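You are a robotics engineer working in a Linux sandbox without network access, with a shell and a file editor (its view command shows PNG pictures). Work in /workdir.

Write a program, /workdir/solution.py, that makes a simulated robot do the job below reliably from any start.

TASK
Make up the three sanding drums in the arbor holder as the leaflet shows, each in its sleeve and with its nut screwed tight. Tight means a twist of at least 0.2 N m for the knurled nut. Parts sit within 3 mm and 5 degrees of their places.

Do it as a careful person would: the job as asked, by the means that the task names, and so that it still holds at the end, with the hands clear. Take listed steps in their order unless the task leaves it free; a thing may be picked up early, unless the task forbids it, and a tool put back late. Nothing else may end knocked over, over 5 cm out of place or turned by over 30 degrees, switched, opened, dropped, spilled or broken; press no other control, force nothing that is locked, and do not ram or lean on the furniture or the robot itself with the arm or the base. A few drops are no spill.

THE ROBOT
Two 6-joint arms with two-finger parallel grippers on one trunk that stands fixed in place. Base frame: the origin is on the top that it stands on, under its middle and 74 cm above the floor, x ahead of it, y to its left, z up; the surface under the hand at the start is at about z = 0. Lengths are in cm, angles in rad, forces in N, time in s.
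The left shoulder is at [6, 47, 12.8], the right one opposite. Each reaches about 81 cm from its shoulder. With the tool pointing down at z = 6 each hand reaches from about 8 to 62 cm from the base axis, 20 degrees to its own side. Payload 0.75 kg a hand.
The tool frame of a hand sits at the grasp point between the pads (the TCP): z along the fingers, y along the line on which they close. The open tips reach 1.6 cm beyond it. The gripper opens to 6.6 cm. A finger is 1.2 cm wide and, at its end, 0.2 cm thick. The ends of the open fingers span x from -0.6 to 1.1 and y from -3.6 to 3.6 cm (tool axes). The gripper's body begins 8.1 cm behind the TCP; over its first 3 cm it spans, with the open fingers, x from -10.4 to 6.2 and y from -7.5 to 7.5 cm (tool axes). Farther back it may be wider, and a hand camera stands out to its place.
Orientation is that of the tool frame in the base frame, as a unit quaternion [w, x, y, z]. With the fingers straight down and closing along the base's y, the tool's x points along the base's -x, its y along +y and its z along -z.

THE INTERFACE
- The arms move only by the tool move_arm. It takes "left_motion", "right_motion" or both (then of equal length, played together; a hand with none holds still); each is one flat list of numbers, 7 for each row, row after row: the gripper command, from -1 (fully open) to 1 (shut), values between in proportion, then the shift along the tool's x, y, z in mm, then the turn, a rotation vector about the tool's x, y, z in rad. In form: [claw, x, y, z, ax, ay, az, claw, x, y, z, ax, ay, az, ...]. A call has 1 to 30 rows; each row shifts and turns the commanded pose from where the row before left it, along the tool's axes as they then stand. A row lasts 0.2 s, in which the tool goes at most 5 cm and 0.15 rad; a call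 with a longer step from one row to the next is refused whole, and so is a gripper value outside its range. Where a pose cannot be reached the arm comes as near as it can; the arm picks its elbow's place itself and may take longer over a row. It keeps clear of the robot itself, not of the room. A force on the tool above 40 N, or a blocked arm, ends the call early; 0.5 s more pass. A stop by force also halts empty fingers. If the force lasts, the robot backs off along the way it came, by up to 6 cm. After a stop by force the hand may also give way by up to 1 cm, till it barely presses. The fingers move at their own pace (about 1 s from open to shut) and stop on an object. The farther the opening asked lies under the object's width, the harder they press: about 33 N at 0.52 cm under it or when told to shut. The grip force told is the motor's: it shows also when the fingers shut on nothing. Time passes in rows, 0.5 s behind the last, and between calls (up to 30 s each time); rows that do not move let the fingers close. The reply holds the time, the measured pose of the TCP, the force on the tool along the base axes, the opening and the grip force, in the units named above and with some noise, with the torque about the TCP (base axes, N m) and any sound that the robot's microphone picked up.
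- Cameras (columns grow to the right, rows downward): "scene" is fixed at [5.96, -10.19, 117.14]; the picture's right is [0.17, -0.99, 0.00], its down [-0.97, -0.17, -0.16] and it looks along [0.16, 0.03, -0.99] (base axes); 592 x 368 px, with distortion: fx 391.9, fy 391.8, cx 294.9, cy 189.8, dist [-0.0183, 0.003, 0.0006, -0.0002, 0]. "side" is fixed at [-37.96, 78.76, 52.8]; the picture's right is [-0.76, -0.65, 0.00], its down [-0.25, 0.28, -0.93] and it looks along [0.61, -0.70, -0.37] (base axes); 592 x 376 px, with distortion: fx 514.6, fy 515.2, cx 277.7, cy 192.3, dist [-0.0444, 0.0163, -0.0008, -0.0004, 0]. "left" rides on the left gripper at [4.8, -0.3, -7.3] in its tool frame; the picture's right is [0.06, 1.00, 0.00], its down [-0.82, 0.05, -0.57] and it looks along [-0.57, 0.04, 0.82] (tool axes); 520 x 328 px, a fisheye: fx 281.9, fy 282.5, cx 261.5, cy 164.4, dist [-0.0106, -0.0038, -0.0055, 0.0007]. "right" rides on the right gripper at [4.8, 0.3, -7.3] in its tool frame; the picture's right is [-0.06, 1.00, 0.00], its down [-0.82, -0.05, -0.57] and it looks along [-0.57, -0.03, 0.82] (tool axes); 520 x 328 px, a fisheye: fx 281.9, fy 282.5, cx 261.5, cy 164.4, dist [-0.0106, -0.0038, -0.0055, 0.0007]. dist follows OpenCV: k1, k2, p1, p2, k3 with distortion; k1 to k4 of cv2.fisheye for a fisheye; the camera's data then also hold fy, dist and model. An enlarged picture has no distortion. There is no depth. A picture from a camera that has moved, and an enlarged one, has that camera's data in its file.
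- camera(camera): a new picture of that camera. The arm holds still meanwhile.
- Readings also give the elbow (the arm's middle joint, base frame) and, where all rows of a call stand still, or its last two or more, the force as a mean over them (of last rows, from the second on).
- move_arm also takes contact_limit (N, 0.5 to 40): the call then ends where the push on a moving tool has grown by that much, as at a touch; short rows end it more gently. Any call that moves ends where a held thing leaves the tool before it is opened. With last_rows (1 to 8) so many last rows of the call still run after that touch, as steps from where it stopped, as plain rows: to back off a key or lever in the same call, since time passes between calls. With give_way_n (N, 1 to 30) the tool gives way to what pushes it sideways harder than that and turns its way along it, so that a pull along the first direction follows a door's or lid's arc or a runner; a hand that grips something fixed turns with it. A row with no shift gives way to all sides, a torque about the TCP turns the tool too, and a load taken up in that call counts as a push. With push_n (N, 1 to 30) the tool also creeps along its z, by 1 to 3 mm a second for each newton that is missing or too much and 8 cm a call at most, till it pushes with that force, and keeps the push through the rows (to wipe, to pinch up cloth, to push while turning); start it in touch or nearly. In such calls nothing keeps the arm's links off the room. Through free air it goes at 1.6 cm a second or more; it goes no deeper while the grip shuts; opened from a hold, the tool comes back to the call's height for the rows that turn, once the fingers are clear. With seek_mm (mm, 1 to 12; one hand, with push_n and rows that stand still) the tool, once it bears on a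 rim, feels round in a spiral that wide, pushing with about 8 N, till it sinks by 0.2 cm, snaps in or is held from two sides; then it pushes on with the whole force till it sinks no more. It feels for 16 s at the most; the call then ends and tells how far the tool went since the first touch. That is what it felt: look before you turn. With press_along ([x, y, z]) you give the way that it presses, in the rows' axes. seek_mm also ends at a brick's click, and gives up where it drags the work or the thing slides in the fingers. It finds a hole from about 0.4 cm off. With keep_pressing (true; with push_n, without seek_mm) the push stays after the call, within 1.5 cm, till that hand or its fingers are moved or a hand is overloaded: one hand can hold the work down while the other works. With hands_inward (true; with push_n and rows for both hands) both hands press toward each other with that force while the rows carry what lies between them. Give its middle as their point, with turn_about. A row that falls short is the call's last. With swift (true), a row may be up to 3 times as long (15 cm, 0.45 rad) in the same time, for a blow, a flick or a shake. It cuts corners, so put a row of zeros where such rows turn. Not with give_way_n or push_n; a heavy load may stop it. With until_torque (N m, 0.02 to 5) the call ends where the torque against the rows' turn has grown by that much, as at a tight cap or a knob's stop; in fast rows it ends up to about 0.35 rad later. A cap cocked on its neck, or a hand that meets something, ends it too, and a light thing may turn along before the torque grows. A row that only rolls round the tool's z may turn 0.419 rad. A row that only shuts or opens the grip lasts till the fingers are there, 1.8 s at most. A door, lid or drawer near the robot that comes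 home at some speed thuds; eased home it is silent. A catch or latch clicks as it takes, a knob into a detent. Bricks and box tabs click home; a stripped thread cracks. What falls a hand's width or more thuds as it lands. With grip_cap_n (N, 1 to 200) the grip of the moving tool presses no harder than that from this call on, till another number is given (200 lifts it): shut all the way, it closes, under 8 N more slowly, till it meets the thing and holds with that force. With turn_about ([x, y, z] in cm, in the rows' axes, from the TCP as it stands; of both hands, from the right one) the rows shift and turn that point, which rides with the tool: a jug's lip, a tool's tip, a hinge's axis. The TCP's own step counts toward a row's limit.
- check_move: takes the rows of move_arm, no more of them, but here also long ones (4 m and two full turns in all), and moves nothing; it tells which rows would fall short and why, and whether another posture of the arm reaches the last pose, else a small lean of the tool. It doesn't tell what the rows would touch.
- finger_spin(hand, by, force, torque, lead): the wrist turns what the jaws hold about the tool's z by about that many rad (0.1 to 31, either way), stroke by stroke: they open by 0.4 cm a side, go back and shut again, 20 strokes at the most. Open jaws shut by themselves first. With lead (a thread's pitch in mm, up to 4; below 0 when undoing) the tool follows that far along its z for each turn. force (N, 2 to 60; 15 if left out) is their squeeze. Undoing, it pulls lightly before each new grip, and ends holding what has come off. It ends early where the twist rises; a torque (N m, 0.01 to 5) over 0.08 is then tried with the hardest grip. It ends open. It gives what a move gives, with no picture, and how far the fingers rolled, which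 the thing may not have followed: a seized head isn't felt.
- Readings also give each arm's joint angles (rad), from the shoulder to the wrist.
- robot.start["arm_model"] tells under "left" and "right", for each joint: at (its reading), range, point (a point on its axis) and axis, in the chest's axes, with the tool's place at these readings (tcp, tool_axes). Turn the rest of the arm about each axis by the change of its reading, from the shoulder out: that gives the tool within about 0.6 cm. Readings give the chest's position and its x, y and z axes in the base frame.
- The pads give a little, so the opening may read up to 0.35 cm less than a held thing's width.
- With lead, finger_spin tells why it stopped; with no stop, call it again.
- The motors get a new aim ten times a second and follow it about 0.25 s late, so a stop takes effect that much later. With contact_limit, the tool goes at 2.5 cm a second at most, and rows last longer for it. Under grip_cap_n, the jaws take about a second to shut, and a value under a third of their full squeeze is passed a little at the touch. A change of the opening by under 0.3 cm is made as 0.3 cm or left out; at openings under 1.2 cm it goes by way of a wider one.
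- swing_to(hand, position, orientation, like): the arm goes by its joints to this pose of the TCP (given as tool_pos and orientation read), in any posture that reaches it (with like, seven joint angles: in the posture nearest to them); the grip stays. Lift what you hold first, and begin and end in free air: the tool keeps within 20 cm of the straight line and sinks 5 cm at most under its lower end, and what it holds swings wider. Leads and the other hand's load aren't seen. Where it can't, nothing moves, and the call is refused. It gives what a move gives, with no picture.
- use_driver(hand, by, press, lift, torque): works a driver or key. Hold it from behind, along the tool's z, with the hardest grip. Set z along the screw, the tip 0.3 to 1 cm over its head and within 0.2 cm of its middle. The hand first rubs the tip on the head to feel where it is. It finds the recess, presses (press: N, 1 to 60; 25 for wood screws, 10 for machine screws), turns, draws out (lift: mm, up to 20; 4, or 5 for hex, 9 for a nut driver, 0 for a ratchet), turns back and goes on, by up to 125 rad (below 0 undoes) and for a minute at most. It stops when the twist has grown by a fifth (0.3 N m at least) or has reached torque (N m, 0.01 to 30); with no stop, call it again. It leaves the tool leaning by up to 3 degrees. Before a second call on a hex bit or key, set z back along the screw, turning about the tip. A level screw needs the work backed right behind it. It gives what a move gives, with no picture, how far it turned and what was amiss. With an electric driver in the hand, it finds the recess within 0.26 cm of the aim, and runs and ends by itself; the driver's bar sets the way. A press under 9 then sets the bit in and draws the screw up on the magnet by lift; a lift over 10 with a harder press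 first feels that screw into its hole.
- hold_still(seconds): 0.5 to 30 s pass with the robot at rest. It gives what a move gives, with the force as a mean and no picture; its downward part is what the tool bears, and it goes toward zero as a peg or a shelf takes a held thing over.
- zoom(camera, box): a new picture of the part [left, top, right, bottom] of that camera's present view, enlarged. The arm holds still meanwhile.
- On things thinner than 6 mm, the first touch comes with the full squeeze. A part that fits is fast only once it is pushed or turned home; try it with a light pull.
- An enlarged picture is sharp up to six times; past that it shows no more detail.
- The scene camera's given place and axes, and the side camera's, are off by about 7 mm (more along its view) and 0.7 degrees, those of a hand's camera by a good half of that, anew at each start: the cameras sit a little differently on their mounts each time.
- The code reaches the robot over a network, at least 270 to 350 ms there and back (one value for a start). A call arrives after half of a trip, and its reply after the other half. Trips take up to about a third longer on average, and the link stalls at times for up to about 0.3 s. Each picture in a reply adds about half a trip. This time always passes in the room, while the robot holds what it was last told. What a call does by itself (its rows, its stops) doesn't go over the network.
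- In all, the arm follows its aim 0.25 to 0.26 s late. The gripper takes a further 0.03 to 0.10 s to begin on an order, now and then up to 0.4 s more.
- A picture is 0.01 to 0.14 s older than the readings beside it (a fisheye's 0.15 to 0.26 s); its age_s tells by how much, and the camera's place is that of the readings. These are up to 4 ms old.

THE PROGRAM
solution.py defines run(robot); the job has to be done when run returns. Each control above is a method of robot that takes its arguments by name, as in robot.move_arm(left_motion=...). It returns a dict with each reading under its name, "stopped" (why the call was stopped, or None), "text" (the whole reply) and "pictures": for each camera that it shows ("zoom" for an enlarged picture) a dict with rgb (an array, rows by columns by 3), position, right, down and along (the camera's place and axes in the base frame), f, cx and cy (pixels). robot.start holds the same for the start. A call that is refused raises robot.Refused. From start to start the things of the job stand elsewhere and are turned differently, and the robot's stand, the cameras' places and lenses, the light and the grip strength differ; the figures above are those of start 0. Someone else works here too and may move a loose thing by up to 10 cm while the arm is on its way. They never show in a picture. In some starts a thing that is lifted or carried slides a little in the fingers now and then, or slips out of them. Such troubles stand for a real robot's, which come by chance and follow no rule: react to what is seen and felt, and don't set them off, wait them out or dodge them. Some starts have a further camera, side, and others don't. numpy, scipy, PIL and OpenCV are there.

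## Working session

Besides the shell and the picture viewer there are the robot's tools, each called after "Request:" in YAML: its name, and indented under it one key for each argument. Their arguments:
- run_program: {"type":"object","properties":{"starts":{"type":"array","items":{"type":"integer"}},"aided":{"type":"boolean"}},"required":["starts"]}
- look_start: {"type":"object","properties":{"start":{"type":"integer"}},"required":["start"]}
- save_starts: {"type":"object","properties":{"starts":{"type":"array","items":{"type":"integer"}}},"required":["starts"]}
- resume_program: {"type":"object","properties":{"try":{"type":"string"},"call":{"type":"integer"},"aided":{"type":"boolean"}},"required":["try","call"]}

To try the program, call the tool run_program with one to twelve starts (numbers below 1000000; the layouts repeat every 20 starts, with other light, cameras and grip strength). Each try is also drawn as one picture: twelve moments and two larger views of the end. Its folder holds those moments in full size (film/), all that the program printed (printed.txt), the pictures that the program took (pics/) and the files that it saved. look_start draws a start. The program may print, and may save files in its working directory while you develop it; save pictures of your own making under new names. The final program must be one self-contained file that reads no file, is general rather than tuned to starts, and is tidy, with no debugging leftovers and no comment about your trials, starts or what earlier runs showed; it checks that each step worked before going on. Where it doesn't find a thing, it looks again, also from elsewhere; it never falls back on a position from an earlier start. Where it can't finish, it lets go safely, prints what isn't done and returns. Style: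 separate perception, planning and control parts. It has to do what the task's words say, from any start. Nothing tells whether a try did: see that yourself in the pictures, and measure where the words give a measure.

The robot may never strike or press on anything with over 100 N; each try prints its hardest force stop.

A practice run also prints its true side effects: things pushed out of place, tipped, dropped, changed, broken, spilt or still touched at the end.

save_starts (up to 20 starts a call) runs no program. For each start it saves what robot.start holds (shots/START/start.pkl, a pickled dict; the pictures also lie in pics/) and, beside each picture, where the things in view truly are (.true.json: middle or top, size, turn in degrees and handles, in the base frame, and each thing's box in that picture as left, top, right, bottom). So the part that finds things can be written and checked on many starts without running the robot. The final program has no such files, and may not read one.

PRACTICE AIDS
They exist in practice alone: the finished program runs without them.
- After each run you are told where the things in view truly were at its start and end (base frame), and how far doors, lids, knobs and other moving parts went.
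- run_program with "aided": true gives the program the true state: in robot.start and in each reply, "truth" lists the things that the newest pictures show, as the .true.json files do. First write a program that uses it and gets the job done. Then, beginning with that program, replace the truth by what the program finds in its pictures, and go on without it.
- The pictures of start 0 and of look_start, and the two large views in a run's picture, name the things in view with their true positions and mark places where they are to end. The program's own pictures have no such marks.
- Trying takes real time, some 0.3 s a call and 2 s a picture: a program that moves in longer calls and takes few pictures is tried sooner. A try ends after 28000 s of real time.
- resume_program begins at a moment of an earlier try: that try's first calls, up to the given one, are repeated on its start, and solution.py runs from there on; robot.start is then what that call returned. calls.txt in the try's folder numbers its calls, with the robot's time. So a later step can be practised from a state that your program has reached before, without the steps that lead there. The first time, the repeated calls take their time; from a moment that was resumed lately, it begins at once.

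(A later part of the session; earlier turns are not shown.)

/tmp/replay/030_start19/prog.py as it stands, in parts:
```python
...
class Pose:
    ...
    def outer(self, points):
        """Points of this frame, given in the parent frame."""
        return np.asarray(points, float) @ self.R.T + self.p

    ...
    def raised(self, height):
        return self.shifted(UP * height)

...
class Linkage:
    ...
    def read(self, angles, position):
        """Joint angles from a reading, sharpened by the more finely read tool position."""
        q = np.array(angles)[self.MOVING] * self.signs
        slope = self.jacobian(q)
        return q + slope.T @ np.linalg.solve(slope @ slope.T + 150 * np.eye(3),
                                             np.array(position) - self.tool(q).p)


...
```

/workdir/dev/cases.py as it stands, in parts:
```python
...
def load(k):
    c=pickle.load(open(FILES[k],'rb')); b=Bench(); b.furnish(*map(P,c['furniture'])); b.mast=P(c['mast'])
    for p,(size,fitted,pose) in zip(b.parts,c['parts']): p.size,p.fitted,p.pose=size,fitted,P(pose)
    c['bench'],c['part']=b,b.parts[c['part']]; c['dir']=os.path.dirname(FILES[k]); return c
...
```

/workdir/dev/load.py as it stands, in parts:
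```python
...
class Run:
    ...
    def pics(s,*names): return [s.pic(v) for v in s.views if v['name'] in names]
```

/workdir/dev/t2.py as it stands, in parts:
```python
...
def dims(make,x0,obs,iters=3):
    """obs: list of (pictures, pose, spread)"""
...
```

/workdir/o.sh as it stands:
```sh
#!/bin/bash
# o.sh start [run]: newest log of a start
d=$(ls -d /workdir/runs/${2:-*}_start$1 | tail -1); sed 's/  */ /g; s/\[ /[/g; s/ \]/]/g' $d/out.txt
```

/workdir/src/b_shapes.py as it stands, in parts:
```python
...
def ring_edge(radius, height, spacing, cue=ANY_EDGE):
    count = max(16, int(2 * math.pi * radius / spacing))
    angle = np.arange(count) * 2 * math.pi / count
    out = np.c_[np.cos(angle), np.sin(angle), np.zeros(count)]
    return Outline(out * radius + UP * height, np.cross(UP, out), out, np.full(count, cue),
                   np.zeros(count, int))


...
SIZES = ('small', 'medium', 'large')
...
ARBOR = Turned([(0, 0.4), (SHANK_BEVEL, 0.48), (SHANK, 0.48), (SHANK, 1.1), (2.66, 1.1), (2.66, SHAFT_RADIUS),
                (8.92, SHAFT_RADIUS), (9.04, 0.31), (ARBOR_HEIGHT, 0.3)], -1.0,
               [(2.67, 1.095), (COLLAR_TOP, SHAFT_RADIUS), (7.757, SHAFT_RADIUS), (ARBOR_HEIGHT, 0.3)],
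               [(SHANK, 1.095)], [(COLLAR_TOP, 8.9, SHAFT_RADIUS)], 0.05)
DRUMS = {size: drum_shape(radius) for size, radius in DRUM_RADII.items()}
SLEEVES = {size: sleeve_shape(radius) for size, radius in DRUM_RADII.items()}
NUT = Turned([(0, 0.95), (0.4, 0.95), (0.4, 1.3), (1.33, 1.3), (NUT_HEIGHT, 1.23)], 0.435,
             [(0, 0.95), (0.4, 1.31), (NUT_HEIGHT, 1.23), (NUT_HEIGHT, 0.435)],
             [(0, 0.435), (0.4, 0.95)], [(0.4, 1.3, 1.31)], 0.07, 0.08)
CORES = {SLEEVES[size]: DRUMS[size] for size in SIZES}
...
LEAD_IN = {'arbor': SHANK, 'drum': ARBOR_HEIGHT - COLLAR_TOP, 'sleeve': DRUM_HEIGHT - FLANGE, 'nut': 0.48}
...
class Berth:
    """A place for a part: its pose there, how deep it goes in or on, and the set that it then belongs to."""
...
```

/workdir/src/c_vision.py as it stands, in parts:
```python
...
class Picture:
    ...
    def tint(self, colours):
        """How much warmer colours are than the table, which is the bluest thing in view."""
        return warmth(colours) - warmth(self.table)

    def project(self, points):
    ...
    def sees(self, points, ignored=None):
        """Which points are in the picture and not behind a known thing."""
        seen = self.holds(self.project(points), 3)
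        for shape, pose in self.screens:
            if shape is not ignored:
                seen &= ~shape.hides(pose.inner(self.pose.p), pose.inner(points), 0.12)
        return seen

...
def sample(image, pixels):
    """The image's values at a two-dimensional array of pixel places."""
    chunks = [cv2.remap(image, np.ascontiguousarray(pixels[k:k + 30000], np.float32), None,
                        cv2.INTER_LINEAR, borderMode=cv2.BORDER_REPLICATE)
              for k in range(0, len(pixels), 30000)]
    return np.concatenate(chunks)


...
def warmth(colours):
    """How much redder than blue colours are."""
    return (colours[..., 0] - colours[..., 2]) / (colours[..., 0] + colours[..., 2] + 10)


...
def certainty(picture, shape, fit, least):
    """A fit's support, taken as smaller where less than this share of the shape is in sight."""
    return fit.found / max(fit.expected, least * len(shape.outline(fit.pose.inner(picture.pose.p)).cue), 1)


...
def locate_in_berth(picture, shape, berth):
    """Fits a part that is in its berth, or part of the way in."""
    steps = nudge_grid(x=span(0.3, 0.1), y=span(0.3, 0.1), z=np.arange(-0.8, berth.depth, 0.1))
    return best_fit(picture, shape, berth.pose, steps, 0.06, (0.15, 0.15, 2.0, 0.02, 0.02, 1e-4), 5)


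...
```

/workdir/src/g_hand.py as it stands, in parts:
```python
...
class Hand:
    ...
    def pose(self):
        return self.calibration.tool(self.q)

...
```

Request:
run_program:
  starts: [0,1,2,3,4,5,6,7,8,9]
  aided: true

```text
start 0: the program ran to its end; ended at 1515 s after 821 calls; force stops 0; side effects: none; picture: runs/033_start0/film.png
truly, at the start (base frame, cm): arbor middle [10.5, 12.0, 5.0], turned -90.0 degrees; small rubber drum middle [25.3, 27.2, 2.7], turned 121.0 degrees; small sanding sleeve middle [31.2, -18.9, 2.5], turned 125.0 degrees; arbor middle [10.5, 6.5, 5.0], turned -73.0 degrees; medium rubber drum middle [31.8, 15.5, 2.7], turned -100.0 degrees; medium sanding sleeve middle [25.6, -42.7, 2.5], turned -9.0 degrees; arbor middle [10.5, 1.0, 5.0], turned -56.0 degrees; large rubber drum middle [32.5, 2.4, 2.7], turned 78.0 degrees; large sanding sleeve middle [0.7, -31.4, 2.5], turned 122.0 degrees; knurled nut middle [3.7, 14.9, 0.7], turned -139.0 degrees; knurled nut middle [36.1, -12.2, 0.7], turned 58.0 degrees; knurled nut middle [19.0, -26.4, 0.7], turned 21.0 degrees
truly, at the end (base frame, cm): arbor middle [22.6, -15.5, 5.4], turned -95.0 degrees; small rubber drum middle [22.6, 3.5, 6.2], turned 96.0 degrees; small sanding sleeve middle [22.6, 3.5, 6.2], turned 88.0 degrees; arbor middle [22.6, 3.5, 5.4], turned -95.0 degrees; medium rubber drum middle [22.7, -6.0, 6.2], turned -124.0 degrees; medium sanding sleeve middle [22.7, -6.0, 6.2], turned 47.0 degrees; arbor middle [22.6, -6.0, 5.4], turned 29.0 degrees; large rubber drum middle [22.6, -15.5, 6.2], turned 57.0 degrees; large sanding sleeve middle [22.7, -15.5, 6.2], turned 73.0 degrees; knurled nut middle [22.6, -6.0, 10.2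], turned 63.0 degrees; knurled nut middle [22.6, -15.5, 10.2], turned -109.0 degrees; knurled nut middle [22.6, 3.5, 10.2], turned -93.0 degrees; locker door middle [17.0, -96.2, 3.7], turned -93.0 degrees
The three sanding drums are made up.

start 1: the program ran to its end; ended at 1559 s after 868 calls; force stops 0; side effects: none; picture: runs/033_start1/film.png
truly, at the start (base frame, cm): arbor middle [25.5, 17.0, 5.0], turned -90.0 degrees; small rubber drum middle [54.9, 28.6, 2.7], turned -80.0 degrees; small sanding sleeve middle [11.8, -21.3, 2.5], turned 37.0 degrees; arbor middle [25.5, 11.5, 5.0], turned -73.0 degrees; medium rubber drum middle [40.4, 26.4, 2.7], turned 144.0 degrees; medium sanding sleeve middle [51.0, -4.6, 2.5], turned -12.0 degrees; arbor middle [25.5, 6.0, 5.0], turned -56.0 degrees; large rubber drum middle [11.5, 10.8, 2.7], turned 90.0 degrees; large sanding sleeve middle [24.3, -7.1, 2.5], turned -40.0 degrees; knurled nut middle [34.1, 25.0, 0.7], turned 107.0 degrees; knurled nut middle [32.0, -18.9, 0.7], turned -166.0 degrees; knurled nut middle [25.9, -24.4, 0.7], turned 162.0 degrees; leaflet middle [65.9, -0.8, 13.3], turned -91.0 degrees
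truly, at the end (base frame, cm): arbor middle [37.6, 8.5, 5.4], turned -90.0 degrees; small rubber drum middle [37.5, 8.5, 6.2], turned -106.0 degrees; small sanding sleeve middle [37.5, 8.6, 6.2], turned 97.0 degrees; arbor middle [37.6, -1.0, 5.4], turned -96.0 degrees; medium rubber drum middle [37.6, -1.0, 6.2], turned 108.0 degrees; medium sanding sleeve middle [37.5, -1.0, 6.2], turned -7.0 degrees; arbor middle [37.6, -10.5, 5.4], turned -90.0 degrees; large rubber drum middle [37.6, -10.5, 6.2], turned 167.0 degrees; large sanding sleeve middle [37.6, -10.4, 6.2], turned -55.0 degrees; knurled nut middle [37.6, 8.5, 10.2], turned -61.0 degrees; knurled nut middle [37.6, -10.5, 10.2], turned 7.0 degrees; knurled nut middle [37.6, -1.0, 10.2], turned 20.0 degrees; locker door middle [32.0, -91.2, 3.7], turned -93.0 degrees; locker door middle [13.0, -91.2, 3.7], turned -88.0 degrees
The three sanding drums are made up.

start 2: the program ran to its end; ended at 1314 s after 757 calls; force stops 0; side effects: none; picture: runs/033_start2/film.png
truly, at the start (base frame, cm): arbor middle [15.5, 12.0, 5.0], turned -90.0 degrees; small rubber drum middle [33.3, 13.5, 2.7], turned -2.0 degrees; small sanding sleeve middle [24.6, -29.0, 2.5], turned -120.0 degrees; arbor middle [15.5, 6.5, 5.0], turned -73.0 degrees; medium rubber drum middle [9.7, -7.7, 2.7], turned 91.0 degrees; medium sanding sleeve middle [2.4, -24.4, 2.5], turned -137.0 degrees; arbor middle [15.5, 1.0, 5.0], turned -56.0 degrees; large rubber drum middle [29.0, 20.5, 2.7], turned -39.0 degrees; large sanding sleeve middle [37.7, -17.5, 2.5], turned -156.0 degrees; knurled nut middle [40.8, -3.8, 0.7], turned -115.0 degrees; knurled nut middle [33.0, -24.8, 0.7], turned -144.0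 degrees; knurled nut middle [19.4, -7.6, 0.7], turned 42.0 degrees; leaflet middle [54.5, -10.5, 13.3], turned -90.0 degrees
truly, at the end (base frame, cm): arbor middle [27.6, 3.5, 5.4], turned -90.0 degrees; small rubber drum middle [27.7, 3.5, 6.2], turned -133.0 degrees; small sanding sleeve middle [27.7, 3.4, 6.2], turned -103.0 degrees; arbor middle [27.6, -6.0, 5.4], turned -154.0 degrees; medium rubber drum middle [27.6, -5.9, 6.2], turned 64.0 degrees; medium sanding sleeve middle [27.6, -5.9, 6.2], turned -180.0 degrees; arbor middle [27.6, -15.5, 5.4], turned -90.0 degrees; large rubber drum middle [27.6, -15.5, 6.2], turned 0.0 degrees; large sanding sleeve middle [27.6, -15.4, 6.2], turned -174.0 degrees; knurled nut middle [27.6, 3.5, 10.2], turned 22.0 degrees; knurled nut middle [27.6, -6.0, 10.2], turned 79.0 degrees; knurled nut middle [27.6, -15.5, 10.2], turned 162.0 degrees; locker door middle [22.0, -96.2, 3.7], turned -93.0 degrees
The three sanding drums are made up.

start 3: the program ran to its end; ended at 1411 s after 783 calls; force stops 0; side effects: none; picture: runs/033_start3/film.png
truly, at the start (base frame, cm): arbor middle [10.5, 12.0, 5.0], turned -90.0 degrees; small rubber drum middle [34.8, 13.9, 2.7], turned -172.0 degrees; small sanding sleeve middle [30.7, -11.4, 2.5], turned -8.0 degrees; arbor middle [10.5, 6.5, 5.0], turned -73.0 degrees; medium rubber drum middle [32.8, -0.4, 2.7], turned 108.0 degrees; medium sanding sleeve middle [7.8, -20.2, 2.5], turned -4.0 degrees; arbor middle [10.5, 1.0, 5.0], turned -56.0 degrees; large rubber drum middle [22.1, 22.8, 2.7], turned -167.0 degrees; large sanding sleeve middle [22.1, -28.5, 2.5], turned -10.0 degrees; knurled nut middle [26.0, 15.5, 0.7], turned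 -146.0 degrees; knurled nut middle [9.1, -8.7, 0.7], turned 54.0 degrees; knurled nut middle [33.5, -22.9, 0.7], turned 95.0 degrees; leaflet middle [49.7, -5.7, 13.3], turned -95.0 degrees
truly, at the end (base frame, cm): arbor middle [22.6, -15.5, 5.4], turned -90.0 degrees; small rubber drum middle [22.6, 3.5, 6.2], turned 159.0 degrees; small sanding sleeve middle [22.6, 3.5, 6.2], turned -104.0 degrees; arbor middle [22.6, -6.0, 5.4], turned -30.0 degrees; medium rubber drum middle [22.6, -6.0, 6.2], turned 97.0 degrees; medium sanding sleeve middle [22.7, -5.9, 6.2], turned 33.0 degrees; arbor middle [22.6, 3.5, 5.4], turned -36.0 degrees; large rubber drum middle [22.6, -15.5, 6.2], turned 115.0 degrees; large sanding sleeve middle [22.6, -15.4, 6.2], turned 4.0 degrees; knurled nut middle [22.6, -6.0, 10.2], turned 49.0 degrees; knurled nut middle [22.6, -15.5, 10.2], turned -9.0 degrees; knurled nut middle [22.6, 3.5, 10.2], turned -86.0 degrees; locker door middle [17.0, -96.2, 3.7], turned -93.0 degrees
The three sanding drums are made up.

start 4: the program ran to its end; ended at 1551 s after 933 calls; force stops 1, the hardest at 40 N; side effects: none; picture: runs/033_start4/film.png
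truly, at the start (base frame, cm): arbor middle [25.5, 22.0, 5.0], turned -90.0 degrees; small rubber drum middle [23.8, 36.7, 2.7], turned -50.0 degrees; small sanding sleeve middle [48.9, -4.1, 2.5], turned -2.0 degrees; arbor middle [25.5, 16.5, 5.0], turned -73.0 degrees; medium rubber drum middle [46.7, 4.2, 2.7], turned -170.0 degrees; medium sanding sleeve middle [44.2, -25.9, 2.5], turned -111.0 degrees; arbor middle [25.5, 11.0, 5.0], turned -56.0 degrees; large rubber drum middle [38.7, 33.3, 2.7], turned 20.0 degrees; large sanding sleeve middle [35.6, -27.7, 2.5], turned 173.0 degrees; knurled nut middle [29.2, -27.7, 0.7], turned -163.0 degrees; knurled nut middle [23.1, 3.3, 0.7], turned 97.0 degrees; knurled nut middle [18.7, -13.0, 0.7], turned -55.0 degrees; leaflet middle [64.1, 3.0, 13.3], turned -92.0 degrees
truly, at the end (base frame, cm): arbor middle [37.6, 13.5, 5.4], turned -93.0 degrees; small rubber drum middle [37.6, 13.5, 6.2], turned -58.0 degrees; small sanding sleeve middle [37.6, 13.5, 6.2], turned 15.0 degrees; arbor middle [37.6, 4.0, 5.4], turned -30.0 degrees; medium rubber drum middle [37.7, 4.0, 6.2], turned 156.0 degrees; medium sanding sleeve middle [37.7, 4.0, 6.2], turned -44.0 degrees; arbor middle [37.6, -5.5, 5.4], turned -91.0 degrees; large rubber drum middle [37.6, -5.4, 6.2], turned -85.0 degrees; large sanding sleeve middle [37.6, -5.4, 6.2], turned -167.0 degrees; knurled nut middle [37.6, 13.5, 10.2], turned 123.0 degrees; knurled nut middle [37.6, 4.0, 10.2], turned -41.0 degrees; knurled nut middle [37.6, -5.5, 10.2], turned 133.0 degrees; locker door middle [32.0, -86.2, 3.7], turned -93.0 degrees; locker door middle [13.0, -86.2, 3.7], turned -88.0 degrees
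The three sanding drums are made up.

start 5: the program ran to its end; ended at 1184 s after 677 calls; force stops 0; side effects: none; picture: runs/033_start5/film.png
truly, at the start (base frame, cm): arbor middle [10.5, 22.0, 5.0], turned -90.0 degrees; small rubber drum middle [9.9, 30.8, 2.7], turned -27.0 degrees; small sanding sleeve middle [33.1, -4.3, 2.5], turned 14.0 degrees; arbor middle [10.5, 16.5, 5.0], turned -73.0 degrees; medium rubber drum middle [30.4, 25.0, 2.7], turned -165.0 degrees; medium sanding sleeve middle [7.2, -8.3, 2.5], turned -84.0 degrees; arbor middle [10.5, 11.0, 5.0], turned -56.0 degrees; large rubber drum middle [34.9, 12.6, 2.7], turned -67.0 degrees; large sanding sleeve middle [11.6, 0.8, 2.5], turned 143.0 degrees; knurled nut middle [16.4, 27.5, 0.7], turned -37.0 degrees; knurled nut middle [27.5, -14.5, 0.7], turned -32.0 degrees; knurled nut middle [25.3, -23.8, 0.7], turned 42.0 degrees
truly, at the end (base frame, cm): arbor middle [22.6, 4.0, 5.4], turned -33.0 degrees; small rubber drum middle [22.6, 13.4, 6.2], turned -15.0 degrees; small sanding sleeve middle [22.6, 13.4, 6.2], turned 28.0 degrees; arbor middle [22.6, -5.5, 5.4], turned -90.0 degrees; medium rubber drum middle [22.6, 4.0, 6.2], turned 167.0 degrees; medium sanding sleeve middle [22.6, 3.9, 6.2], turned -103.0 degrees; arbor middle [22.6, 13.5, 5.4], turned -30.0 degrees; large rubber drum middle [22.6, -5.5, 6.2], turned -89.0 degrees; large sanding sleeve middle [22.6, -5.4, 6.2], turned -166.0 degrees; knurled nut middle [22.6, 13.5, 10.2], turned 171.0 degrees; knurled nut middle [22.6, 4.0, 10.2], turned 164.0 degrees; knurled nut middle [22.6, -5.5, 10.2], turned -97.0 degrees; locker door middle [17.0, -86.2, 3.7], turned -93.0 degrees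; stile middle [33.0, -95.9, 0.9], turned 1.0 degrees
The three sanding drums are made up.

start 6: the program ran to its end; ended at 1578 s after 859 calls; force stops 0; side effects: none; picture: runs/033_start6/film.png
truly, at the start (base frame, cm): arbor middle [15.5, 22.0, 5.0], turned -90.0 degrees; small rubber drum middle [33.8, 24.9, 2.7], turned -153.0 degrees; small sanding sleeve middle [6.1, 7.3, 2.5], turned -178.0 degrees; arbor middle [15.5, 16.5, 5.0], turned -73.0 degrees; medium rubber drum middle [33.0, 35.0, 2.7], turned -95.0 degrees; medium sanding sleeve middle [35.2, 0.4, 2.5], turned 33.0 degrees; arbor middle [15.5, 11.0, 5.0], turned -56.0 degrees; large rubber drum middle [23.6, 26.2, 2.7], turned 89.0 degrees; large sanding sleeve middle [12.6, -27.0, 2.5], turned 71.0 degrees; knurled nut middle [31.2, -18.9, 0.7], turned -60.0 degrees; knurled nut middle [17.9, 1.4, 0.7], turned 103.0 degrees; knurled nut middle [27.0, -28.0, 0.7], turned 19.0 degrees; leaflet middle [51.8, 2.1, 13.3], turned -89.0 degrees
truly, at the end (base frame, cm): arbor middle [27.6, 13.5, 5.4], turned -89.0 degrees; small rubber drum middle [27.5, 13.5, 6.2], turned -172.0 degrees; small sanding sleeve middle [27.5, 13.6, 6.2], turned -128.0 degrees; arbor middle [27.6, -5.5, 5.4], turned -90.0 degrees; medium rubber drum middle [27.6, 4.0, 6.2], turned -139.0 degrees; medium sanding sleeve middle [27.5, 4.0, 6.2], turned 88.0 degrees; arbor middle [27.6, 4.0, 5.4], turned -33.0 degrees; large rubber drum middle [27.6, -5.5, 6.2], turned 69.0 degrees; large sanding sleeve middle [27.6, -5.4, 6.2], turned 63.0 degrees; knurled nut middle [27.6, 4.0, 10.2], turned 173.0 degrees; knurled nut middle [27.6, 13.5, 10.2], turned 86.0 degrees; knurled nut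 middle [27.6, -5.5, 10.2], turned -102.0 degrees; locker door middle [22.0, -86.2, 3.7], turned -93.0 degrees; locker door middle [3.0, -86.2, 3.7], turned -88.0 degrees; stile middle [38.0, -95.9, 0.9], turned 2.0 degrees
The three sanding drums are made up.

start 7: the program ran to its end; ended at 1487 s after 853 calls; force stops 0; side effects: none; picture: runs/033_start7/film.png
truly, at the start (base frame, cm): arbor middle [15.5, 12.0, 5.0], turned -90.0 degrees; small rubber drum middle [34.0, 12.8, 2.7], turned -78.0 degrees; small sanding sleeve middle [35.2, -31.4, 2.5], turned 167.0 degrees; arbor middle [15.5, 6.5, 5.0], turned -73.0 degrees; medium rubber drum middle [45.5, 25.1, 2.7], turned -43.0 degrees; medium sanding sleeve middle [26.3, -29.9, 2.5], turned 51.0 degrees; arbor middle [15.5, 1.0, 5.0], turned -56.0 degrees; large rubber drum middle [43.2, 13.0, 2.7], turned -76.0 degrees; large sanding sleeve middle [16.8, -32.7, 2.5], turned 176.0 degrees; knurled nut middle [15.2, -6.7, 0.7], turned -120.0 degrees; knurled nut middle [37.0, 1.9, 0.7], turned -3.0 degrees; knurled nut middle [22.7, -44.3, 0.7], turned 34.0 degrees; leaflet middle [53.4, -16.7, 13.3], turned -83.0 degrees
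truly, at the end (base frame, cm): arbor middle [27.6, 3.5, 5.4], turned -90.0 degrees; small rubber drum middle [27.6, 3.6, 6.2], turned -85.0 degrees; small sanding sleeve middle [27.6, 3.6, 6.2], turned -170.0 degrees; arbor middle [27.6, -6.0, 5.4], turned -90.0 degrees; medium rubber drum middle [27.6, -6.0, 6.2], turned -81.0 degrees; medium sanding sleeve middle [27.6, -6.1, 6.2], turned 74.0 degrees; arbor middle [27.6, -15.5, 5.4], turned -90.0 degrees; large rubber drum middle [27.6, -15.5, 6.2], turned -145.0 degrees; large sanding sleeve middle [27.6, -15.5, 6.2], turned -179.0 degrees; knurled nut middle [25.4, 1.7, 3.9], turned -121.0 degrees; knurled nut middle [27.6, -15.5, 10.2], turned -139.0 degrees; knurled nut middle [27.6, -6.0, 10.2], turned -66.0 degrees; locker door middle [22.0, -96.2, 3.7], turned -93.0 degrees
The three sanding drums are made up.

start 8: the program ran to its end; ended at 1751 s after 950 calls; force stops 0; side effects: none; picture: runs/033_start8/film.png
truly, at the start (base frame, cm): arbor middle [25.5, 22.0, 5.0], turned -90.0 degrees; small rubber drum middle [44.8, 22.4, 2.7], turned -55.0 degrees; small sanding sleeve middle [25.9, -10.6, 2.5], turned 34.0 degrees; arbor middle [25.5, 16.5, 5.0], turned -73.0 degrees; medium rubber drum middle [30.5, 28.6, 2.7], turned 170.0 degrees; medium sanding sleeve middle [48.5, -22.3, 2.5], turned -151.0 degrees; arbor middle [25.5, 11.0, 5.0], turned -56.0 degrees; large rubber drum middle [25.0, 42.2, 2.7], turned -44.0 degrees; large sanding sleeve middle [46.7, -41.4, 2.5], turned 141.0 degrees; knurled nut middle [32.7, -23.4, 0.7], turned -88.0 degrees; knurled nut middle [47.7, 13.1, 0.7], turned 79.0 degrees; knurled nut middle [50.8, -30.6, 0.7], turned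 11.0 degrees; leaflet middle [64.7, 2.6, 13.3], turned -93.0 degrees
truly, at the end (base frame, cm): arbor middle [37.6, -5.5, 5.4], turned -92.0 degrees; small rubber drum middle [37.6, 13.5, 6.2], turned 2.0 degrees; small sanding sleeve middle [37.6, 13.6, 6.2], turned 55.0 degrees; arbor middle [37.6, 4.0, 5.4], turned 90.0 degrees; medium rubber drum middle [37.6, 4.0, 6.2], turned -156.0 degrees; medium sanding sleeve middle [37.6, 3.9, 6.2], turned -127.0 degrees; arbor middle [37.6, 13.5, 5.4], turned -33.0 degrees; large rubber drum middle [37.6, -5.5, 6.2], turned 59.0 degrees; large sanding sleeve middle [37.6, -5.6, 6.2], turned -175.0 degrees; knurled nut middle [37.6, -5.5, 10.2], turned 127.0 degrees; knurled nut middle [37.6, 4.0, 10.2], turned -89.0 degrees; knurled nut middle [37.6, 13.5, 10.2], turned -61.0 degrees; locker door middle [32.0, -86.2, 3.7], turned -93.0 degrees; locker door middle [13.0, -86.2, 3.7], turned -88.0 degrees
The three sanding drums are made up.

start 9: the program ran to its end; ended at 1336 s after 744 calls; force stops 0; side effects: none; picture: runs/033_start9/film.png
truly, at the start (base frame, cm): arbor middle [20.5, 27.0, 5.0], turned -90.0 degrees; small rubber drum middle [42.5, 32.6, 2.7], turned 113.0 degrees; small sanding sleeve middle [27.3, -13.0, 2.5], turned 18.0 degrees; arbor middle [20.5, 21.5, 5.0], turned -73.0 degrees; medium rubber drum middle [25.6, 39.3, 2.7], turned 72.0 degrees; medium sanding sleeve middle [33.3, -31.7, 2.5], turned -51.0 degrees; arbor middle [20.5, 16.0, 5.0], turned -56.0 degrees; large rubber drum middle [44.4, 6.5, 2.7], turned 151.0 degrees; large sanding sleeve middle [36.1, -18.8, 2.5], turned 154.0 degrees; knurled nut middle [24.2, -22.3, 0.7], turned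 41.0 degrees; knurled nut middle [16.0, -12.1, 0.7], turned -99.0 degrees; knurled nut middle [20.2, 9.8, 0.7], turned 16.0 degrees; leaflet middle [60.4, 7.2, 13.3], turned -87.0 degrees
truly, at the end (base frame, cm): arbor middle [32.6, 18.5, 5.4], turned -90.0 degrees; small rubber drum middle [32.6, 18.6, 6.2], turned 79.0 degrees; small sanding sleeve middle [32.6, 18.6, 6.2], turned 40.0 degrees; arbor middle [32.6, 9.0, 5.4], turned -30.0 degrees; medium rubber drum middle [32.6, 8.9, 6.2], turned 32.0 degrees; medium sanding sleeve middle [35.2, 5.2, 5.7], turned -23.0 degrees; arbor middle [32.6, -0.5, 5.4], turned -35.0 degrees; large rubber drum middle [32.6, -0.5, 6.2], turned 131.0 degrees; large sanding sleeve middle [32.6, -0.5, 6.2], turned 163.0 degrees; knurled nut middle [32.6, -0.5, 10.2], turned -101.0 degrees; knurled nut middle [32.6, 18.5, 10.2], turned -34.0 degrees; knurled nut middle [32.6, 9.0, 10.2], turned -127.0 degrees; locker door middle [27.0, -81.2, 3.7], turned -93.0 degrees; locker door middle [8.0, -81.2, 3.7], turned -88.0 degrees; stile middle [43.0, -90.9, 0.9], turned 1.0 degrees
The three sanding drums are made up.
```

```bash
cd /workdir; for s in 0 1 2 3 4 5 6 7 8 9; do echo "== $s"; ./o.sh $s 033 | grep "INJECT\|TROUBLE\|inspected\|STOPPED a\|STOPPED m\|IMPASSE\|MISSED" | grep -v "arm was stopped\|has left" | cut -c1-135 | head -24; done
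```

```text
== 0
[106 223s] INJECT drop arbor [15.6 4.77 7.08]
[129 250s] inspected [15.7 4.67 2.] 0.991 arbor <[12.02 5.7 0.34] tilt 0.1 yaw -0>
[201 375s] INJECT drop large drum [33.53 0.59 13.37]
[233 419s] inspected [33.37 0.4 2.] 0.841 large drum <[34.06 1.83 0.03] tilt 0.0 yaw -0>
[362 652s] INJECT drop large sleeve [2.14 -31.84 2.65]
[413 714s] inspected [2.44 -31.81 2.] 0.974 large sleeve <[2.34 -31.73 -0.02] tilt 0.0 yaw -0>
[577 1003s] INJECT drop nut [37.86 -12.53 9.77]
[610 1043s] inspected [39.09 -11.59 2.] 0.724 nut <[38.5 -12.07 1.3] tilt 89.2 yaw 41>
[700 1254s] inspected [10.04 -12.18 2.] 0.786 nut <[10.3 -11.57 1.31] tilt 89.6 yaw -134>
[766 1386s] inspected [21.97 23.59 2.] 0.749 nut <[22.09 24.12 0.07] tilt 0.0 yaw -0>
== 1
[146 260s] INJECT drop arbor [32.56 4.54 6.01]
[183 302s] inspected [29.28 8.16 2.] 0.865 arbor <[29.37 8.05 0.13] tilt 0.0 yaw -0>
[263 466s] TROUBLE the large drum is not where it was
[299 514s] inspected [2.55 11.38 2.] 0.856 large drum <[2.18 11.29 0.02] tilt 0.0 yaw -0>
[314 573s] INJECT drop large drum [15.01 22.6 20.77]
[350 613s] inspected [22.06 27.56 2.] 0.809 large drum <[23.52 25.49 2.62] tilt 87.0 yaw 133>
[453 812s] inspected [13.86 -0.29 2.] 0.818 large drum <[11.34 -2.15 2.82] tilt 86.9 yaw 45>
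[516 935s] inspected [10.34 18.03 2.] 0.872 large drum <[10. 17.97 0.] tilt 0.0 yaw -0>
[564 1048s] INJECT drop small sleeve [12.26 -20.34 1.81]
[617 1108s] inspected [11.53 -21.67 2.] 0.912 small sleeve <[12.08 -20.64 0.07] tilt 0.0 yaw -0>
[802 1442s] INJECT drop nut [34.67 25.56 2.2]
[839 1482s] inspected [34.9 25.52 2.] 0.737 nut <[34.61 25.6 -0.03] tilt 0.0 yaw -0>
== 2
[74 161s] INJECT drop arbor [14.49 0.05 3.67]
[107 201s] inspected [14.63 0.42 2.] 0.829 arbor <[14.5 0.33 0.52] tilt 1.8 yaw -0>
[291 516s] INJECT drop small drum [26.55 2.61 13.88]
[323 554s] inspected [35.46 10.67 2.] 0.773 small drum <[38.45 11.36 1.52] tilt 88.4 yaw -168>
[374 657s] inspected [10.5 29.82 2.] 0.895 small drum <[10.45 29.81 0.03] tilt 0.0 yaw -0>
[488 849s] INJECT drop small sleeve [23.67 -29.76 0.91]
[533 899s] inspected [25.12 -30.55 2.] 0.903 small sleeve <[24.11 -29.53 0.02] tilt 0.0 yaw -0>
[581 1015s] INJECT drop nut [33.34 -16.35 13.53]
[613 1050s] inspected [37.8 -19.3 2.] 0.621 nut <[38.6 -19.72 -0.02] tilt 0.0 yaw -0>
[649 1126s] MISSED 0.515
[683 1185s] MISSED 0.475
== 3
[110 227s] INJECT drop arbor [15.71 4.78 6.99]
[143 268s] inspected [12.99 -2.08 2.] 0.755 arbor <[13.5 1.25 1.4] tilt 84.0 yaw -97>
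[200 396s] TROUBLE no clear way for the left arm
[231 439s] inspected [13.49 -2.1 2.] 0.785 arbor <[14.43 0.97 1.4] tilt 83.8 yaw -101>
[287 560s] inspected [10.48 24.43 2.] 0.628 arbor <[13.5 27.11 1.54] tilt 82.0 yaw -137>
[336 663s] inspected [10.04 11.71 2.] 0.713 arbor <[10.11 11.78 0.55] tilt 0.4 yaw -0>
[447 832s] INJECT drop small drum [29.63 9.01 15.74]
[479 870s] inspected [32.75 12.28 2.] 0.896 small drum <[32.8 12.29 -0.01] tilt 0.0 yaw -0>
[582 1054s] TROUBLE the medium sleeve is not where it was
[612 1089s] inspected [13.82 -14.84 2.] 0.959 medium sleeve <[12.83 -15.11 0.1] tilt 0.0 yaw -0>
[660 1196s] INJECT drop nut [28.13 -18.65 14.45]
[692 1231s] inspected [31.31 -21.06 2.] 0.745 nut <[31.88 -22.08 -0.01] tilt 0.0 yaw -0>
== 4
[141 258s] INJECT drop arbor [26.72 11.12 5.64]
[206 319s] inspected [26.8 11.02 2.] 0.904 arbor <[23.73 14.12 0.6] tilt 0.3 yaw -0>
[248 382s] STOPPED move_arm stopped in row 5 (left hand): the held thing left the tool; the commanded pose is now the measured one
[286 417s] inspected [38.06 29.75 2.] 0.872 large drum <[36.87 31.08 0.07] tilt 0.0 yaw -0>
[303 474s] INJECT drop large drum [39.79 0.72 13.75]
[342 519s] inspected [51.29 4.87 2.] 0.807 large drum <[53.44 7.58 2.75] tilt 86.8 yaw 170>
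[408 639s] STOPPED move_arm stopped in row 1 (left hand): the force on the tool passed its limit at 40 N (the readings are from after t
[478 731s] inspected [10.12 15.11 2.] 0.886 large drum <[9.98 14.85 0.14] tilt 0.0 yaw -0>
[581 924s] INJECT drop medium sleeve [43.22 -19.68 13.88]
[620 964s] inspected [47.47 -26.64 2.] 0.878 medium sleeve <[49.48 -27.94 2.18] tilt 89.7 yaw 150>
[717 1128s] inspected [16.3 -26.95 2.] 0.922 medium sleeve <[15.9 -26.99 0.08] tilt 0.0 yaw -0>
[769 1254s] TROUBLE the nut is not where it was
[806 1295s] inspected [19.39 -6.23 2.] 0.741 nut <[19.51 -6.47 -0.02] tilt 0.0 yaw -0>
== 5
[81 184s] INJECT drop arbor [12.06 18.35 9.93]
[108 211s] inspected [12.1 18.2 2.] 0.967 arbor <[9.94 20.48 0.19] tilt 0.3 yaw 0>
[325 562s] INJECT drop large sleeve [11.03 -0.66 2.19]
[378 630s] inspected [9.9 0.82 2.] 0.957 large sleeve <[11.23 -0.84 0.04] tilt 0.0 yaw -0>
[401 702s] TROUBLE no clear way for the right arm
[436 746s] inspected [5.48 -8.68 2.] 0.956 medium sleeve <[6.54 -9.82 0.1] tilt 0.0 yaw -0>
[575 1011s] INJECT drop nut [24.64 -25.29 3.16]
[612 1052s] inspected [24.46 -25.35 2.] 0.815 nut <[24.66 -25.32 0.03] tilt 0.0 yaw -0>
[658 1154s] MISSED 0.492
== 6
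[140 256s] INJECT drop arbor [23.83 7.3 7.32]
[160 280s] inspected [19.99 10.11 2.] 0.630 arbor <[16.93 12.13 4.57] tilt 3.2 yaw -0>
[166 297s] TROUBLE the arbor is not where it was
[193 331s] inspected [19.98 10.05 2.] 0.838 arbor <[19.66 10.03 0.05] tilt 0.0 yaw -0>
[239 427s] INJECT drop large drum [24.3 27.43 2.9]
[240 430s] STOPPED move_arm stopped in row 1 (left hand): the held thing left the tool; the commanded pose is now the measured one
[269 462s] inspected [24.58 27.26 2.] 0.848 large drum <[24.44 27.56 0.] tilt 0.0 yaw -0>
[437 727s] INJECT drop medium sleeve [32.93 3.8 12.72]
[466 769s] inspected [31.75 1.19 2.] 0.347 medium sleeve <[31.62 -0.55 3.15] tilt 86.4 yaw 120>
[478 817s] inspected [40.21 3.22 2.] 0.906 medium sleeve <[42.81 3.19 2.18] tilt 90.0 yaw 179>
[582 1030s] inspected [13.08 -3.32 2.] 0.946 medium sleeve <[14.9 -1.41 2.25] tilt 89.9 yaw -135>
[632 1129s] inspected [13.01 -6.07 2.] 0.942 medium sleeve <[14.8 -4.19 2.17] tilt 89.9 yaw -135>
[684 1241s] inspected [10.47 -29.74 2.] 0.982 medium sleeve <[10.1 -29.77 0.05] tilt 0.0 yaw -0>
[770 1425s] INJECT drop nut [31.29 -18.56 11.49]
[800 1457s] inspected [29.3 -22.31 2.] 0.722 nut <[29.85 -22.61 0.07] tilt 0.0 yaw -0>
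== 7
[145 274s] INJECT drop arbor [19.14 3.13 5.58]
[185 320s] inspected [19.89 10.99 2.] 0.836 arbor <[19.11 6.87 1.43] tilt 83.7 yaw 78>
[251 451s] inspected [10.11 -15.27 2.] 0.688 arbor <[9.73 -19.49 1.42] tilt 83.5 yaw 89>
[312 574s] inspected [16.77 6.69 2.] 0.814 arbor <[16.8 6.6 0.4] tilt 0.2 yaw -0>
[435 777s] INJECT drop large drum [44.38 12.91 3.15]
[444 792s] TROUBLE no clear way for the left arm
[482 836s] inspected [45.44 13.5 2.] 0.901 large drum <[45.03 13.3 0.09] tilt 0.0 yaw -0>
[623 1083s] INJECT drop small sleeve [37.66 -14.77 12.2]
[662 1127s] inspected [33.42 -12.88 2.] 0.820 small sleeve <[35.25 -13.5 1.49] tilt 89.5 yaw -62>
[721 1237s] inspected [10.71 -26.84 2.] 0.894 small sleeve <[10.14 -26.91 -0.08] tilt 0.0 yaw -0>
[764 1350s] INJECT drop nut [27.46 1.75 14.64]
[794 1383s] inspected [26.55 1.89 2.] 0.643 nut <[28.57 3.52 8.98] tilt 2.5 yaw -0>
== 8
[102 200s] INJECT drop arbor [28.42 16.7 7.24]
[131 234s] inspected [29.53 10.56 2.] 0.836 arbor <[27.39 15.3 1.44] tilt 84.3 yaw -60>
[218 390s] inspected [15.12 -0.22 2.] 0.608 arbor <[11.32 -0.1 1.32] tilt 84.6 yaw -1>
[226 444s] TROUBLE the arbor is not where it was
[254 483s] inspected [15.1 -0.2 2.] 0.610 arbor <[11.32 -0.09 1.33] tilt 84.5 yaw -1>
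[262 537s] TROUBLE the arbor is not where it was
[290 576s] inspected [15.16 -0.21 2.] 0.644 arbor <[11.33 -0.11 1.32] tilt 84.7 yaw -1>
[340 679s] inspected [24.94 23.47 2.] 0.774 arbor <[25.06 23.32 0.32] tilt 0.6 yaw 0>
[413 793s] INJECT drop medium drum [37.05 5.97 12.26]
[442 829s] inspected [35.89 13.04 2.] 0.778 medium drum <[35.93 10.44 5.35] tilt 87.1 yaw 114>
[537 994s] inspected [15.88 0.05 2.] 0.726 medium drum <[15.81 -2.53 2.17] tilt 86.9 yaw 90>
[593 1111s] inspected [9.88 21.05 2.] 0.843 medium drum <[9.85 21.16 0.01] tilt 0.0 yaw -0>
[633 1204s] TROUBLE the medium sleeve is not where it was
[660 1234s] inspected [43.64 -21.99 2.] 0.938 medium sleeve <[43.56 -21.89 0.08] tilt 0.0 yaw -0>
[679 1291s] MISSED 5.063
[837 1545s] INJECT drop nut [51.48 -28.41 3.22]
[867 1580s] inspected [50.89 -28.22 2.] 0.706 nut <[51.39 -28.49 0.13] tilt 0.0 yaw -0>
== 9
[102 197s] INJECT drop arbor [33.15 11.54 9.6]
[134 234s] inspected [31.31 14.55 2.] 0.854 arbor <[30.28 14.64 3.27] tilt 0.0 yaw -0>
[288 499s] INJECT drop small drum [41.76 31.58 15.03]
[320 534s] inspected [44.88 35.83 2.] 0.862 small drum <[43.67 35.22 0.05] tilt 0.0 yaw -0>
[368 642s] INJECT drop medium sleeve [33.38 11.36 12.34]
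[391 673s] inspected [36.61 13.92 2.] 0.667 medium sleeve <[33.66 11.57 3.19] tilt 1.1 yaw -1>
[545 940s] INJECT drop nut [15.18 -6.17 8.55]
[578 980s] inspected [15.58 -6.15 2.] 0.645 nut <[15.73 -6.4 1.41] tilt 0.0 yaw -180>
[631 1090s] inspected [10.57 -6.31 2.] 0.778 nut <[11.12 -5.89 1.33] tilt 88.2 yaw -135>
[685 1203s] inspected [10.01 -23.44 2.] 0.755 nut <[9.91 -23.81 0.1] tilt 0.0 yaw -0>
```

```bash
cd /workdir && grep -l "views.pkl" dev/*.py | head; cat dev/views.py 2>/dev/null | head -40; ls dev | tr '\n' ' '; df -h /workdir | tail -1
```

```text
dev/harness.py
dev/load.py
ba1.py cal1.py cal2.py calls.py cam.py cases.py drops.py e1.py e2.py e3.py e4.py ed.py fit.py harness.py holds.py kin.py lib.py lint.py load.py moves.py nutstat.py p1.py p2.py p3.py p4.py p5.py plot.py rel.py replay.py resume.py spy.py t1.py t10.py t11.py t12.py t13.py t14.py t15.py t16.py t17.py t18.py t2.py t20.py t21.py t22.py t23.py t3.py t30.py t31.py t32.py t33.py t34.py t35.py t36.py t37.py t38.py t39.py t4.py t5.py t6.py t7.py t8.py t9.py truth.py tw.py where.py x1.py x10.py x11.py x12.py x13.py x14.py x2.py x3.py x4.py x5.py x6.py x7.py x8.py x9.py yaws.py yaws2.py /dev/vda        252G  9.5G   72G  12% /
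```

```bash
cd /workdir && cat dev/load.py; sed -n 1,15p dev/t21.py
```

```text
import glob,sys,pickle
from PIL import Image
sys.path.insert(0,'/workdir'); from mont import mont
def trace(*a,**k): pass
for _f in sorted(glob.glob('/workdir/src/*.py')): exec(compile(open(_f).read(),_f,'exec'))
np.set_printoptions(precision=2,suppress=True,linewidth=180)
def overlay(pic,items,sc=1,crop=None):
    im=cv2.resize(np.clip(pic.colours,0,255).astype(np.uint8),None,fx=sc,fy=sc,interpolation=cv2.INTER_CUBIC)
    for shape,pose in items:
        o=visible_outline(pic,shape,pose)
        if not len(o.cue): continue
        e,n,f=match_edges(pic,pose,o,2); px=pic.project(pose.outer(o.points)); f&=np.linalg.norm(e-px,axis=1)<1.0
        for p,k in zip(px,f):
            x,y=((p+.5)*sc).astype(int); im[y:y+2,x:x+2]=(0,255,0) if k else (255,0,0)
    im=Image.fromarray(im)
    return im.crop(crop) if crop else im
def picture_files(d,log):
    fs=sorted((f for f in glob.glob(d+'/pics/*.png') if not f.split('/')[-1].startswith('000_')),key=lambda f:int(f.split('/')[-1].split('_')[0]))
    want=[(k+1,c) for k,e in enumerate(log) for c,p in e[3].get('pictures',{}).items() if 'file' not in p]
    old={(k+1,c):p['file'] for k,e in enumerate(log) for c,p in e[3].get('pictures',{}).items() if 'file' in p}
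    return {**old,**dict(zip(want,fs[len(fs)-len(want):]))}
class Run:
    def __init__(s,name):
        s.dir=sorted(glob.glob(f'/workdir/runs/{name}'))[-1]; s.start,s.log=pickle.load(open(s.dir+'/log.pkl','rb'))
        try: s.views=pickle.load(open(s.dir+'/views.pkl','rb'))
        except FileNotFoundError: s.views=[]
        s.files=picture_files(s.dir,s.log)
    def shot(s,call,cam=None):
        ps=s.log[call-1][3]['pictures']; cam=cam or list(ps)[0]
        return dict(ps[cam],rgb=np.array(Image.open(s.files[call,cam]).convert('RGB')))
    def pic(s,v):
        p=Picture(s.shot(v['call'],v['cam'])); p.pose=Pose(*v['pose']); p.items=[Pose(*i[2]) for i in v['items']]; p.name=v['name']; p.call=v['call']
        p.dims=[i[:2] for i in v['items']]
        if v['tool']:
            p.tool=Pose(*v['tool']); p.gap=v['gaps'][s.log[v['call']-1][2]['camera']]
            p.screens=[(Hull(finger_points(p.gap,k,FINGER[:4])),p.tool) for k in (-1,1)]
        return p
    def pics(s,*names): return [s.pic(v) for v in s.views if v['name'] in names]
exec(open('/workdir/dev/holds.py').read())
rng=np.random.default_rng(0)
def held(picture, shape, guess, pivot, step, blur, tries, reach):
    steps = nudge_grid(x=span(0.4 * reach, step), z=span(1.0 * reach, step), about_y=span(0.21 * reach, 0.3 * step))
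    steps[:, 0] -= pivot * np.sin(steps[:, 4]); steps[:, 2] += pivot * (1 - np.cos(steps[:, 4]))
    swing = np.eye(6); swing[0, 4], swing[1, 3] = -pivot, pivot
    doubt = (0.2 * reach, 0.04, 0.3 * reach, 0.008, 0.08 * reach, 1e-4)
    return best_fit(picture, shape, guess, steps, blur, swing @ np.diag(np.square(doubt)) @ swing.T, tries)
k=sys.argv[1]; cs=cases(k); cs=[c for i,c in enumerate(cs) if (c['support']<0.8 or i%3==0) and not (c['run'].endswith('16') and c['call']>77)]
L=[load(c) for c in cs]; G=[]
for c,(pic,shape,guess) in zip(cs,L):
    a=rng.uniform(-.12,.12); pv=c['pivot']
    G.append(guess.nudged(np.array([rng.uniform(-.2,.2)-pv*np.sin(a),0,rng.uniform(-.4,.4),0,a,0])))
for cfg in eval(sys.argv[2]):
    t=time.time(); E=[]
```

```bash
cd /workdir && cat > dev/t40.py <<'EOF'
exec(open('/workdir/dev/load.py').read())
import os
def probe(p,shape,pose):
    r={5.0:shape.radius-0.1,1.4:0.8,5.3:shape.radius-0.65}[round(shape.height,1)]
    pts=pose.outer(ring_edge(r,shape.height,0.1).points); pts=pts[p.sees(pts,CORES.get(shape))]
    if len(pts)<5: return [np.nan]*4
    c=sample(p.colours,p.project(pts)[:,None])[:,0]
    return [np.percentile(warmth(c),25),np.percentile(p.tint(c),25),np.median(warmth(c)),np.median(c.sum(-1))/p.table.sum()]
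out={}
for d in sorted(glob.glob('/workdir/runs/033_*')+glob.glob('/workdir/runs/030_*'))[int(sys.argv[1])::2]:
    R=Run(os.path.basename(d))
    for p in R.pics('seated'):
        h,r=p.dims[0]; pose=p.items[0]; base=list(p.screens)
        if abs(h-9.2)<.1: cands=[('drum-',DRUMS['small'],pose.raised(2.7),[(ARBOR,pose)])]
        elif abs(h-5.3)<.05:
            z=min(SIZES,key=lambda z:abs(DRUMS[z].radius-r)); a=[(ARBOR,pose.raised(-2.7))]
            cands=[('drum+',DRUMS[z],pose,a),('sleeve-',SLEEVES[z],pose.raised(0.2),a+[(DRUMS[z],pose)])]
        elif abs(h-5)<.05:
            z=min(SIZES,key=lambda z:abs(SLEEVES[z].radius-r)); a=[(ARBOR,pose.raised(-2.9)),(DRUMS[z],pose.raised(-.2))]
            cands=[('sleeve+',SLEEVES[z],pose,a),('nut-',NUT,pose.raised(5.1+0.72),a+[(SLEEVES[z],pose)])]
        else: cands=[('nut+',NUT,pose,[(ARBOR,pose.raised(-8.7))])]
        for name,shape,at,scr in cands:
            p.screens=base+scr
            f=locate_in_berth(p,shape,Berth(at,LEAD_IN[name[:-1]],'x'))
            out.setdefault(name,[]).append([certainty(p,shape,f,0.4),certainty(p,shape,f,0.7),f.pose.p[2]-at.p[2],*probe(p,shape,f.pose)])
pickle.dump(out,open('/tmp/col%s.pkl'%sys.argv[1],'wb'))
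EOF
export OMP_NUM_THREADS=1 OPENBLAS_NUM_THREADS=1; (timeout 550 python3 dev/t40.py 0 2>&1 | tail -3 &) ; timeout 550 python3 dev/t40.py 1 2>&1 | tail -3; sleep 20
cat > dev/t41.py <<'EOF'
import pickle,numpy as np
np.set_printoptions(precision=2,suppress=True,linewidth=180)
a,b=[pickle.load(open('/tmp/col%d.pkl'%k,'rb')) for k in (0,1)]
print('cols: cert.4 cert.7 dz warm25 tint25 warm50 shade')
for k in sorted(a):
    v=np.array(a[k]+b[k]); print(k,len(v)); print(np.nanpercentile(v,[0,5,50,95,100],axis=0))
EOF
python3 dev/t41.py
```

```text
cols: cert.4 cert.7 dz warm25 tint25 warm50 shade
drum+ 63
[[ 0.64  0.64 -0.   -0.07  0.   -0.07  0.48]
 [ 0.82  0.82 -0.   -0.07  0.07 -0.06  0.49]
 [ 0.87  0.87 -0.   -0.03  0.11 -0.02  0.61]
 [ 0.9   0.9   0.    0.02  0.12  0.03  0.83]
 [ 0.91  0.91  0.    0.04  0.13  0.04  0.99]]
drum- 66
[[ 0.04  0.04 -1.31 -0.16  0.   -0.15  0.96]
 [ 0.05  0.05 -1.01  0.17  0.3   0.17  1.59]
 [ 0.08  0.08 -0.22  0.2   0.33  0.21  1.94]
 [ 0.13  0.12  1.8   0.26  0.35  0.27  2.85]
 [ 0.14  0.14  2.85  0.27  0.38  0.28  3.48]]
nut+ 58
[[ 0.81  0.81 -0.08  0.51  0.59  0.52  0.68]
 [ 0.82  0.82 -0.06  0.53  0.6   0.53  0.72]
 [ 0.86  0.86 -0.    0.56  0.67  0.57  1.28]
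 [ 0.92  0.92  0.05  0.61  0.72  0.63  1.74]
 [ 0.97  0.97  0.12  0.63  0.73  0.64  1.78]]
nut- 61
[[ 0.13  0.13 -1.33 -0.18 -0.01 -0.17  0.44]
 [ 0.16  0.16 -1.15 -0.15 -0.   -0.08  0.47]
 [ 0.26  0.26 -0.61 -0.04  0.11 -0.03  0.57]
 [ 0.41  0.41 -0.04  0.03  0.12  0.05  1.32]
 [ 0.58  0.58  1.05  0.04  0.15  0.23  2.04]]
sleeve+ 61
[[ 0.86  0.86 -0.    0.22  0.31  0.22  1.  ]
 [ 0.91  0.91 -0.    0.24  0.4   0.25  1.1 ]
 [ 0.96  0.96  0.    0.27  0.41  0.28  1.38]
 [ 0.99  0.99  0.    0.33  0.42  0.33  1.58]
 [ 1.    1.    0.    0.33  0.43  0.34  1.72]]
sleeve- 63
[[ 0.3   0.3  -1.26 -0.17  0.   -0.16  0.49]
 [ 0.32  0.32 -0.92 -0.13  0.01 -0.05  0.55]
 [ 0.36  0.36 -0.49 -0.04  0.1   0.01  0.88]
 [ 0.41  0.41 -0.36  0.03  0.12  0.23  2.01]
 [ 0.45  0.45 -0.23  0.04  0.13  0.26  2.56]]
```

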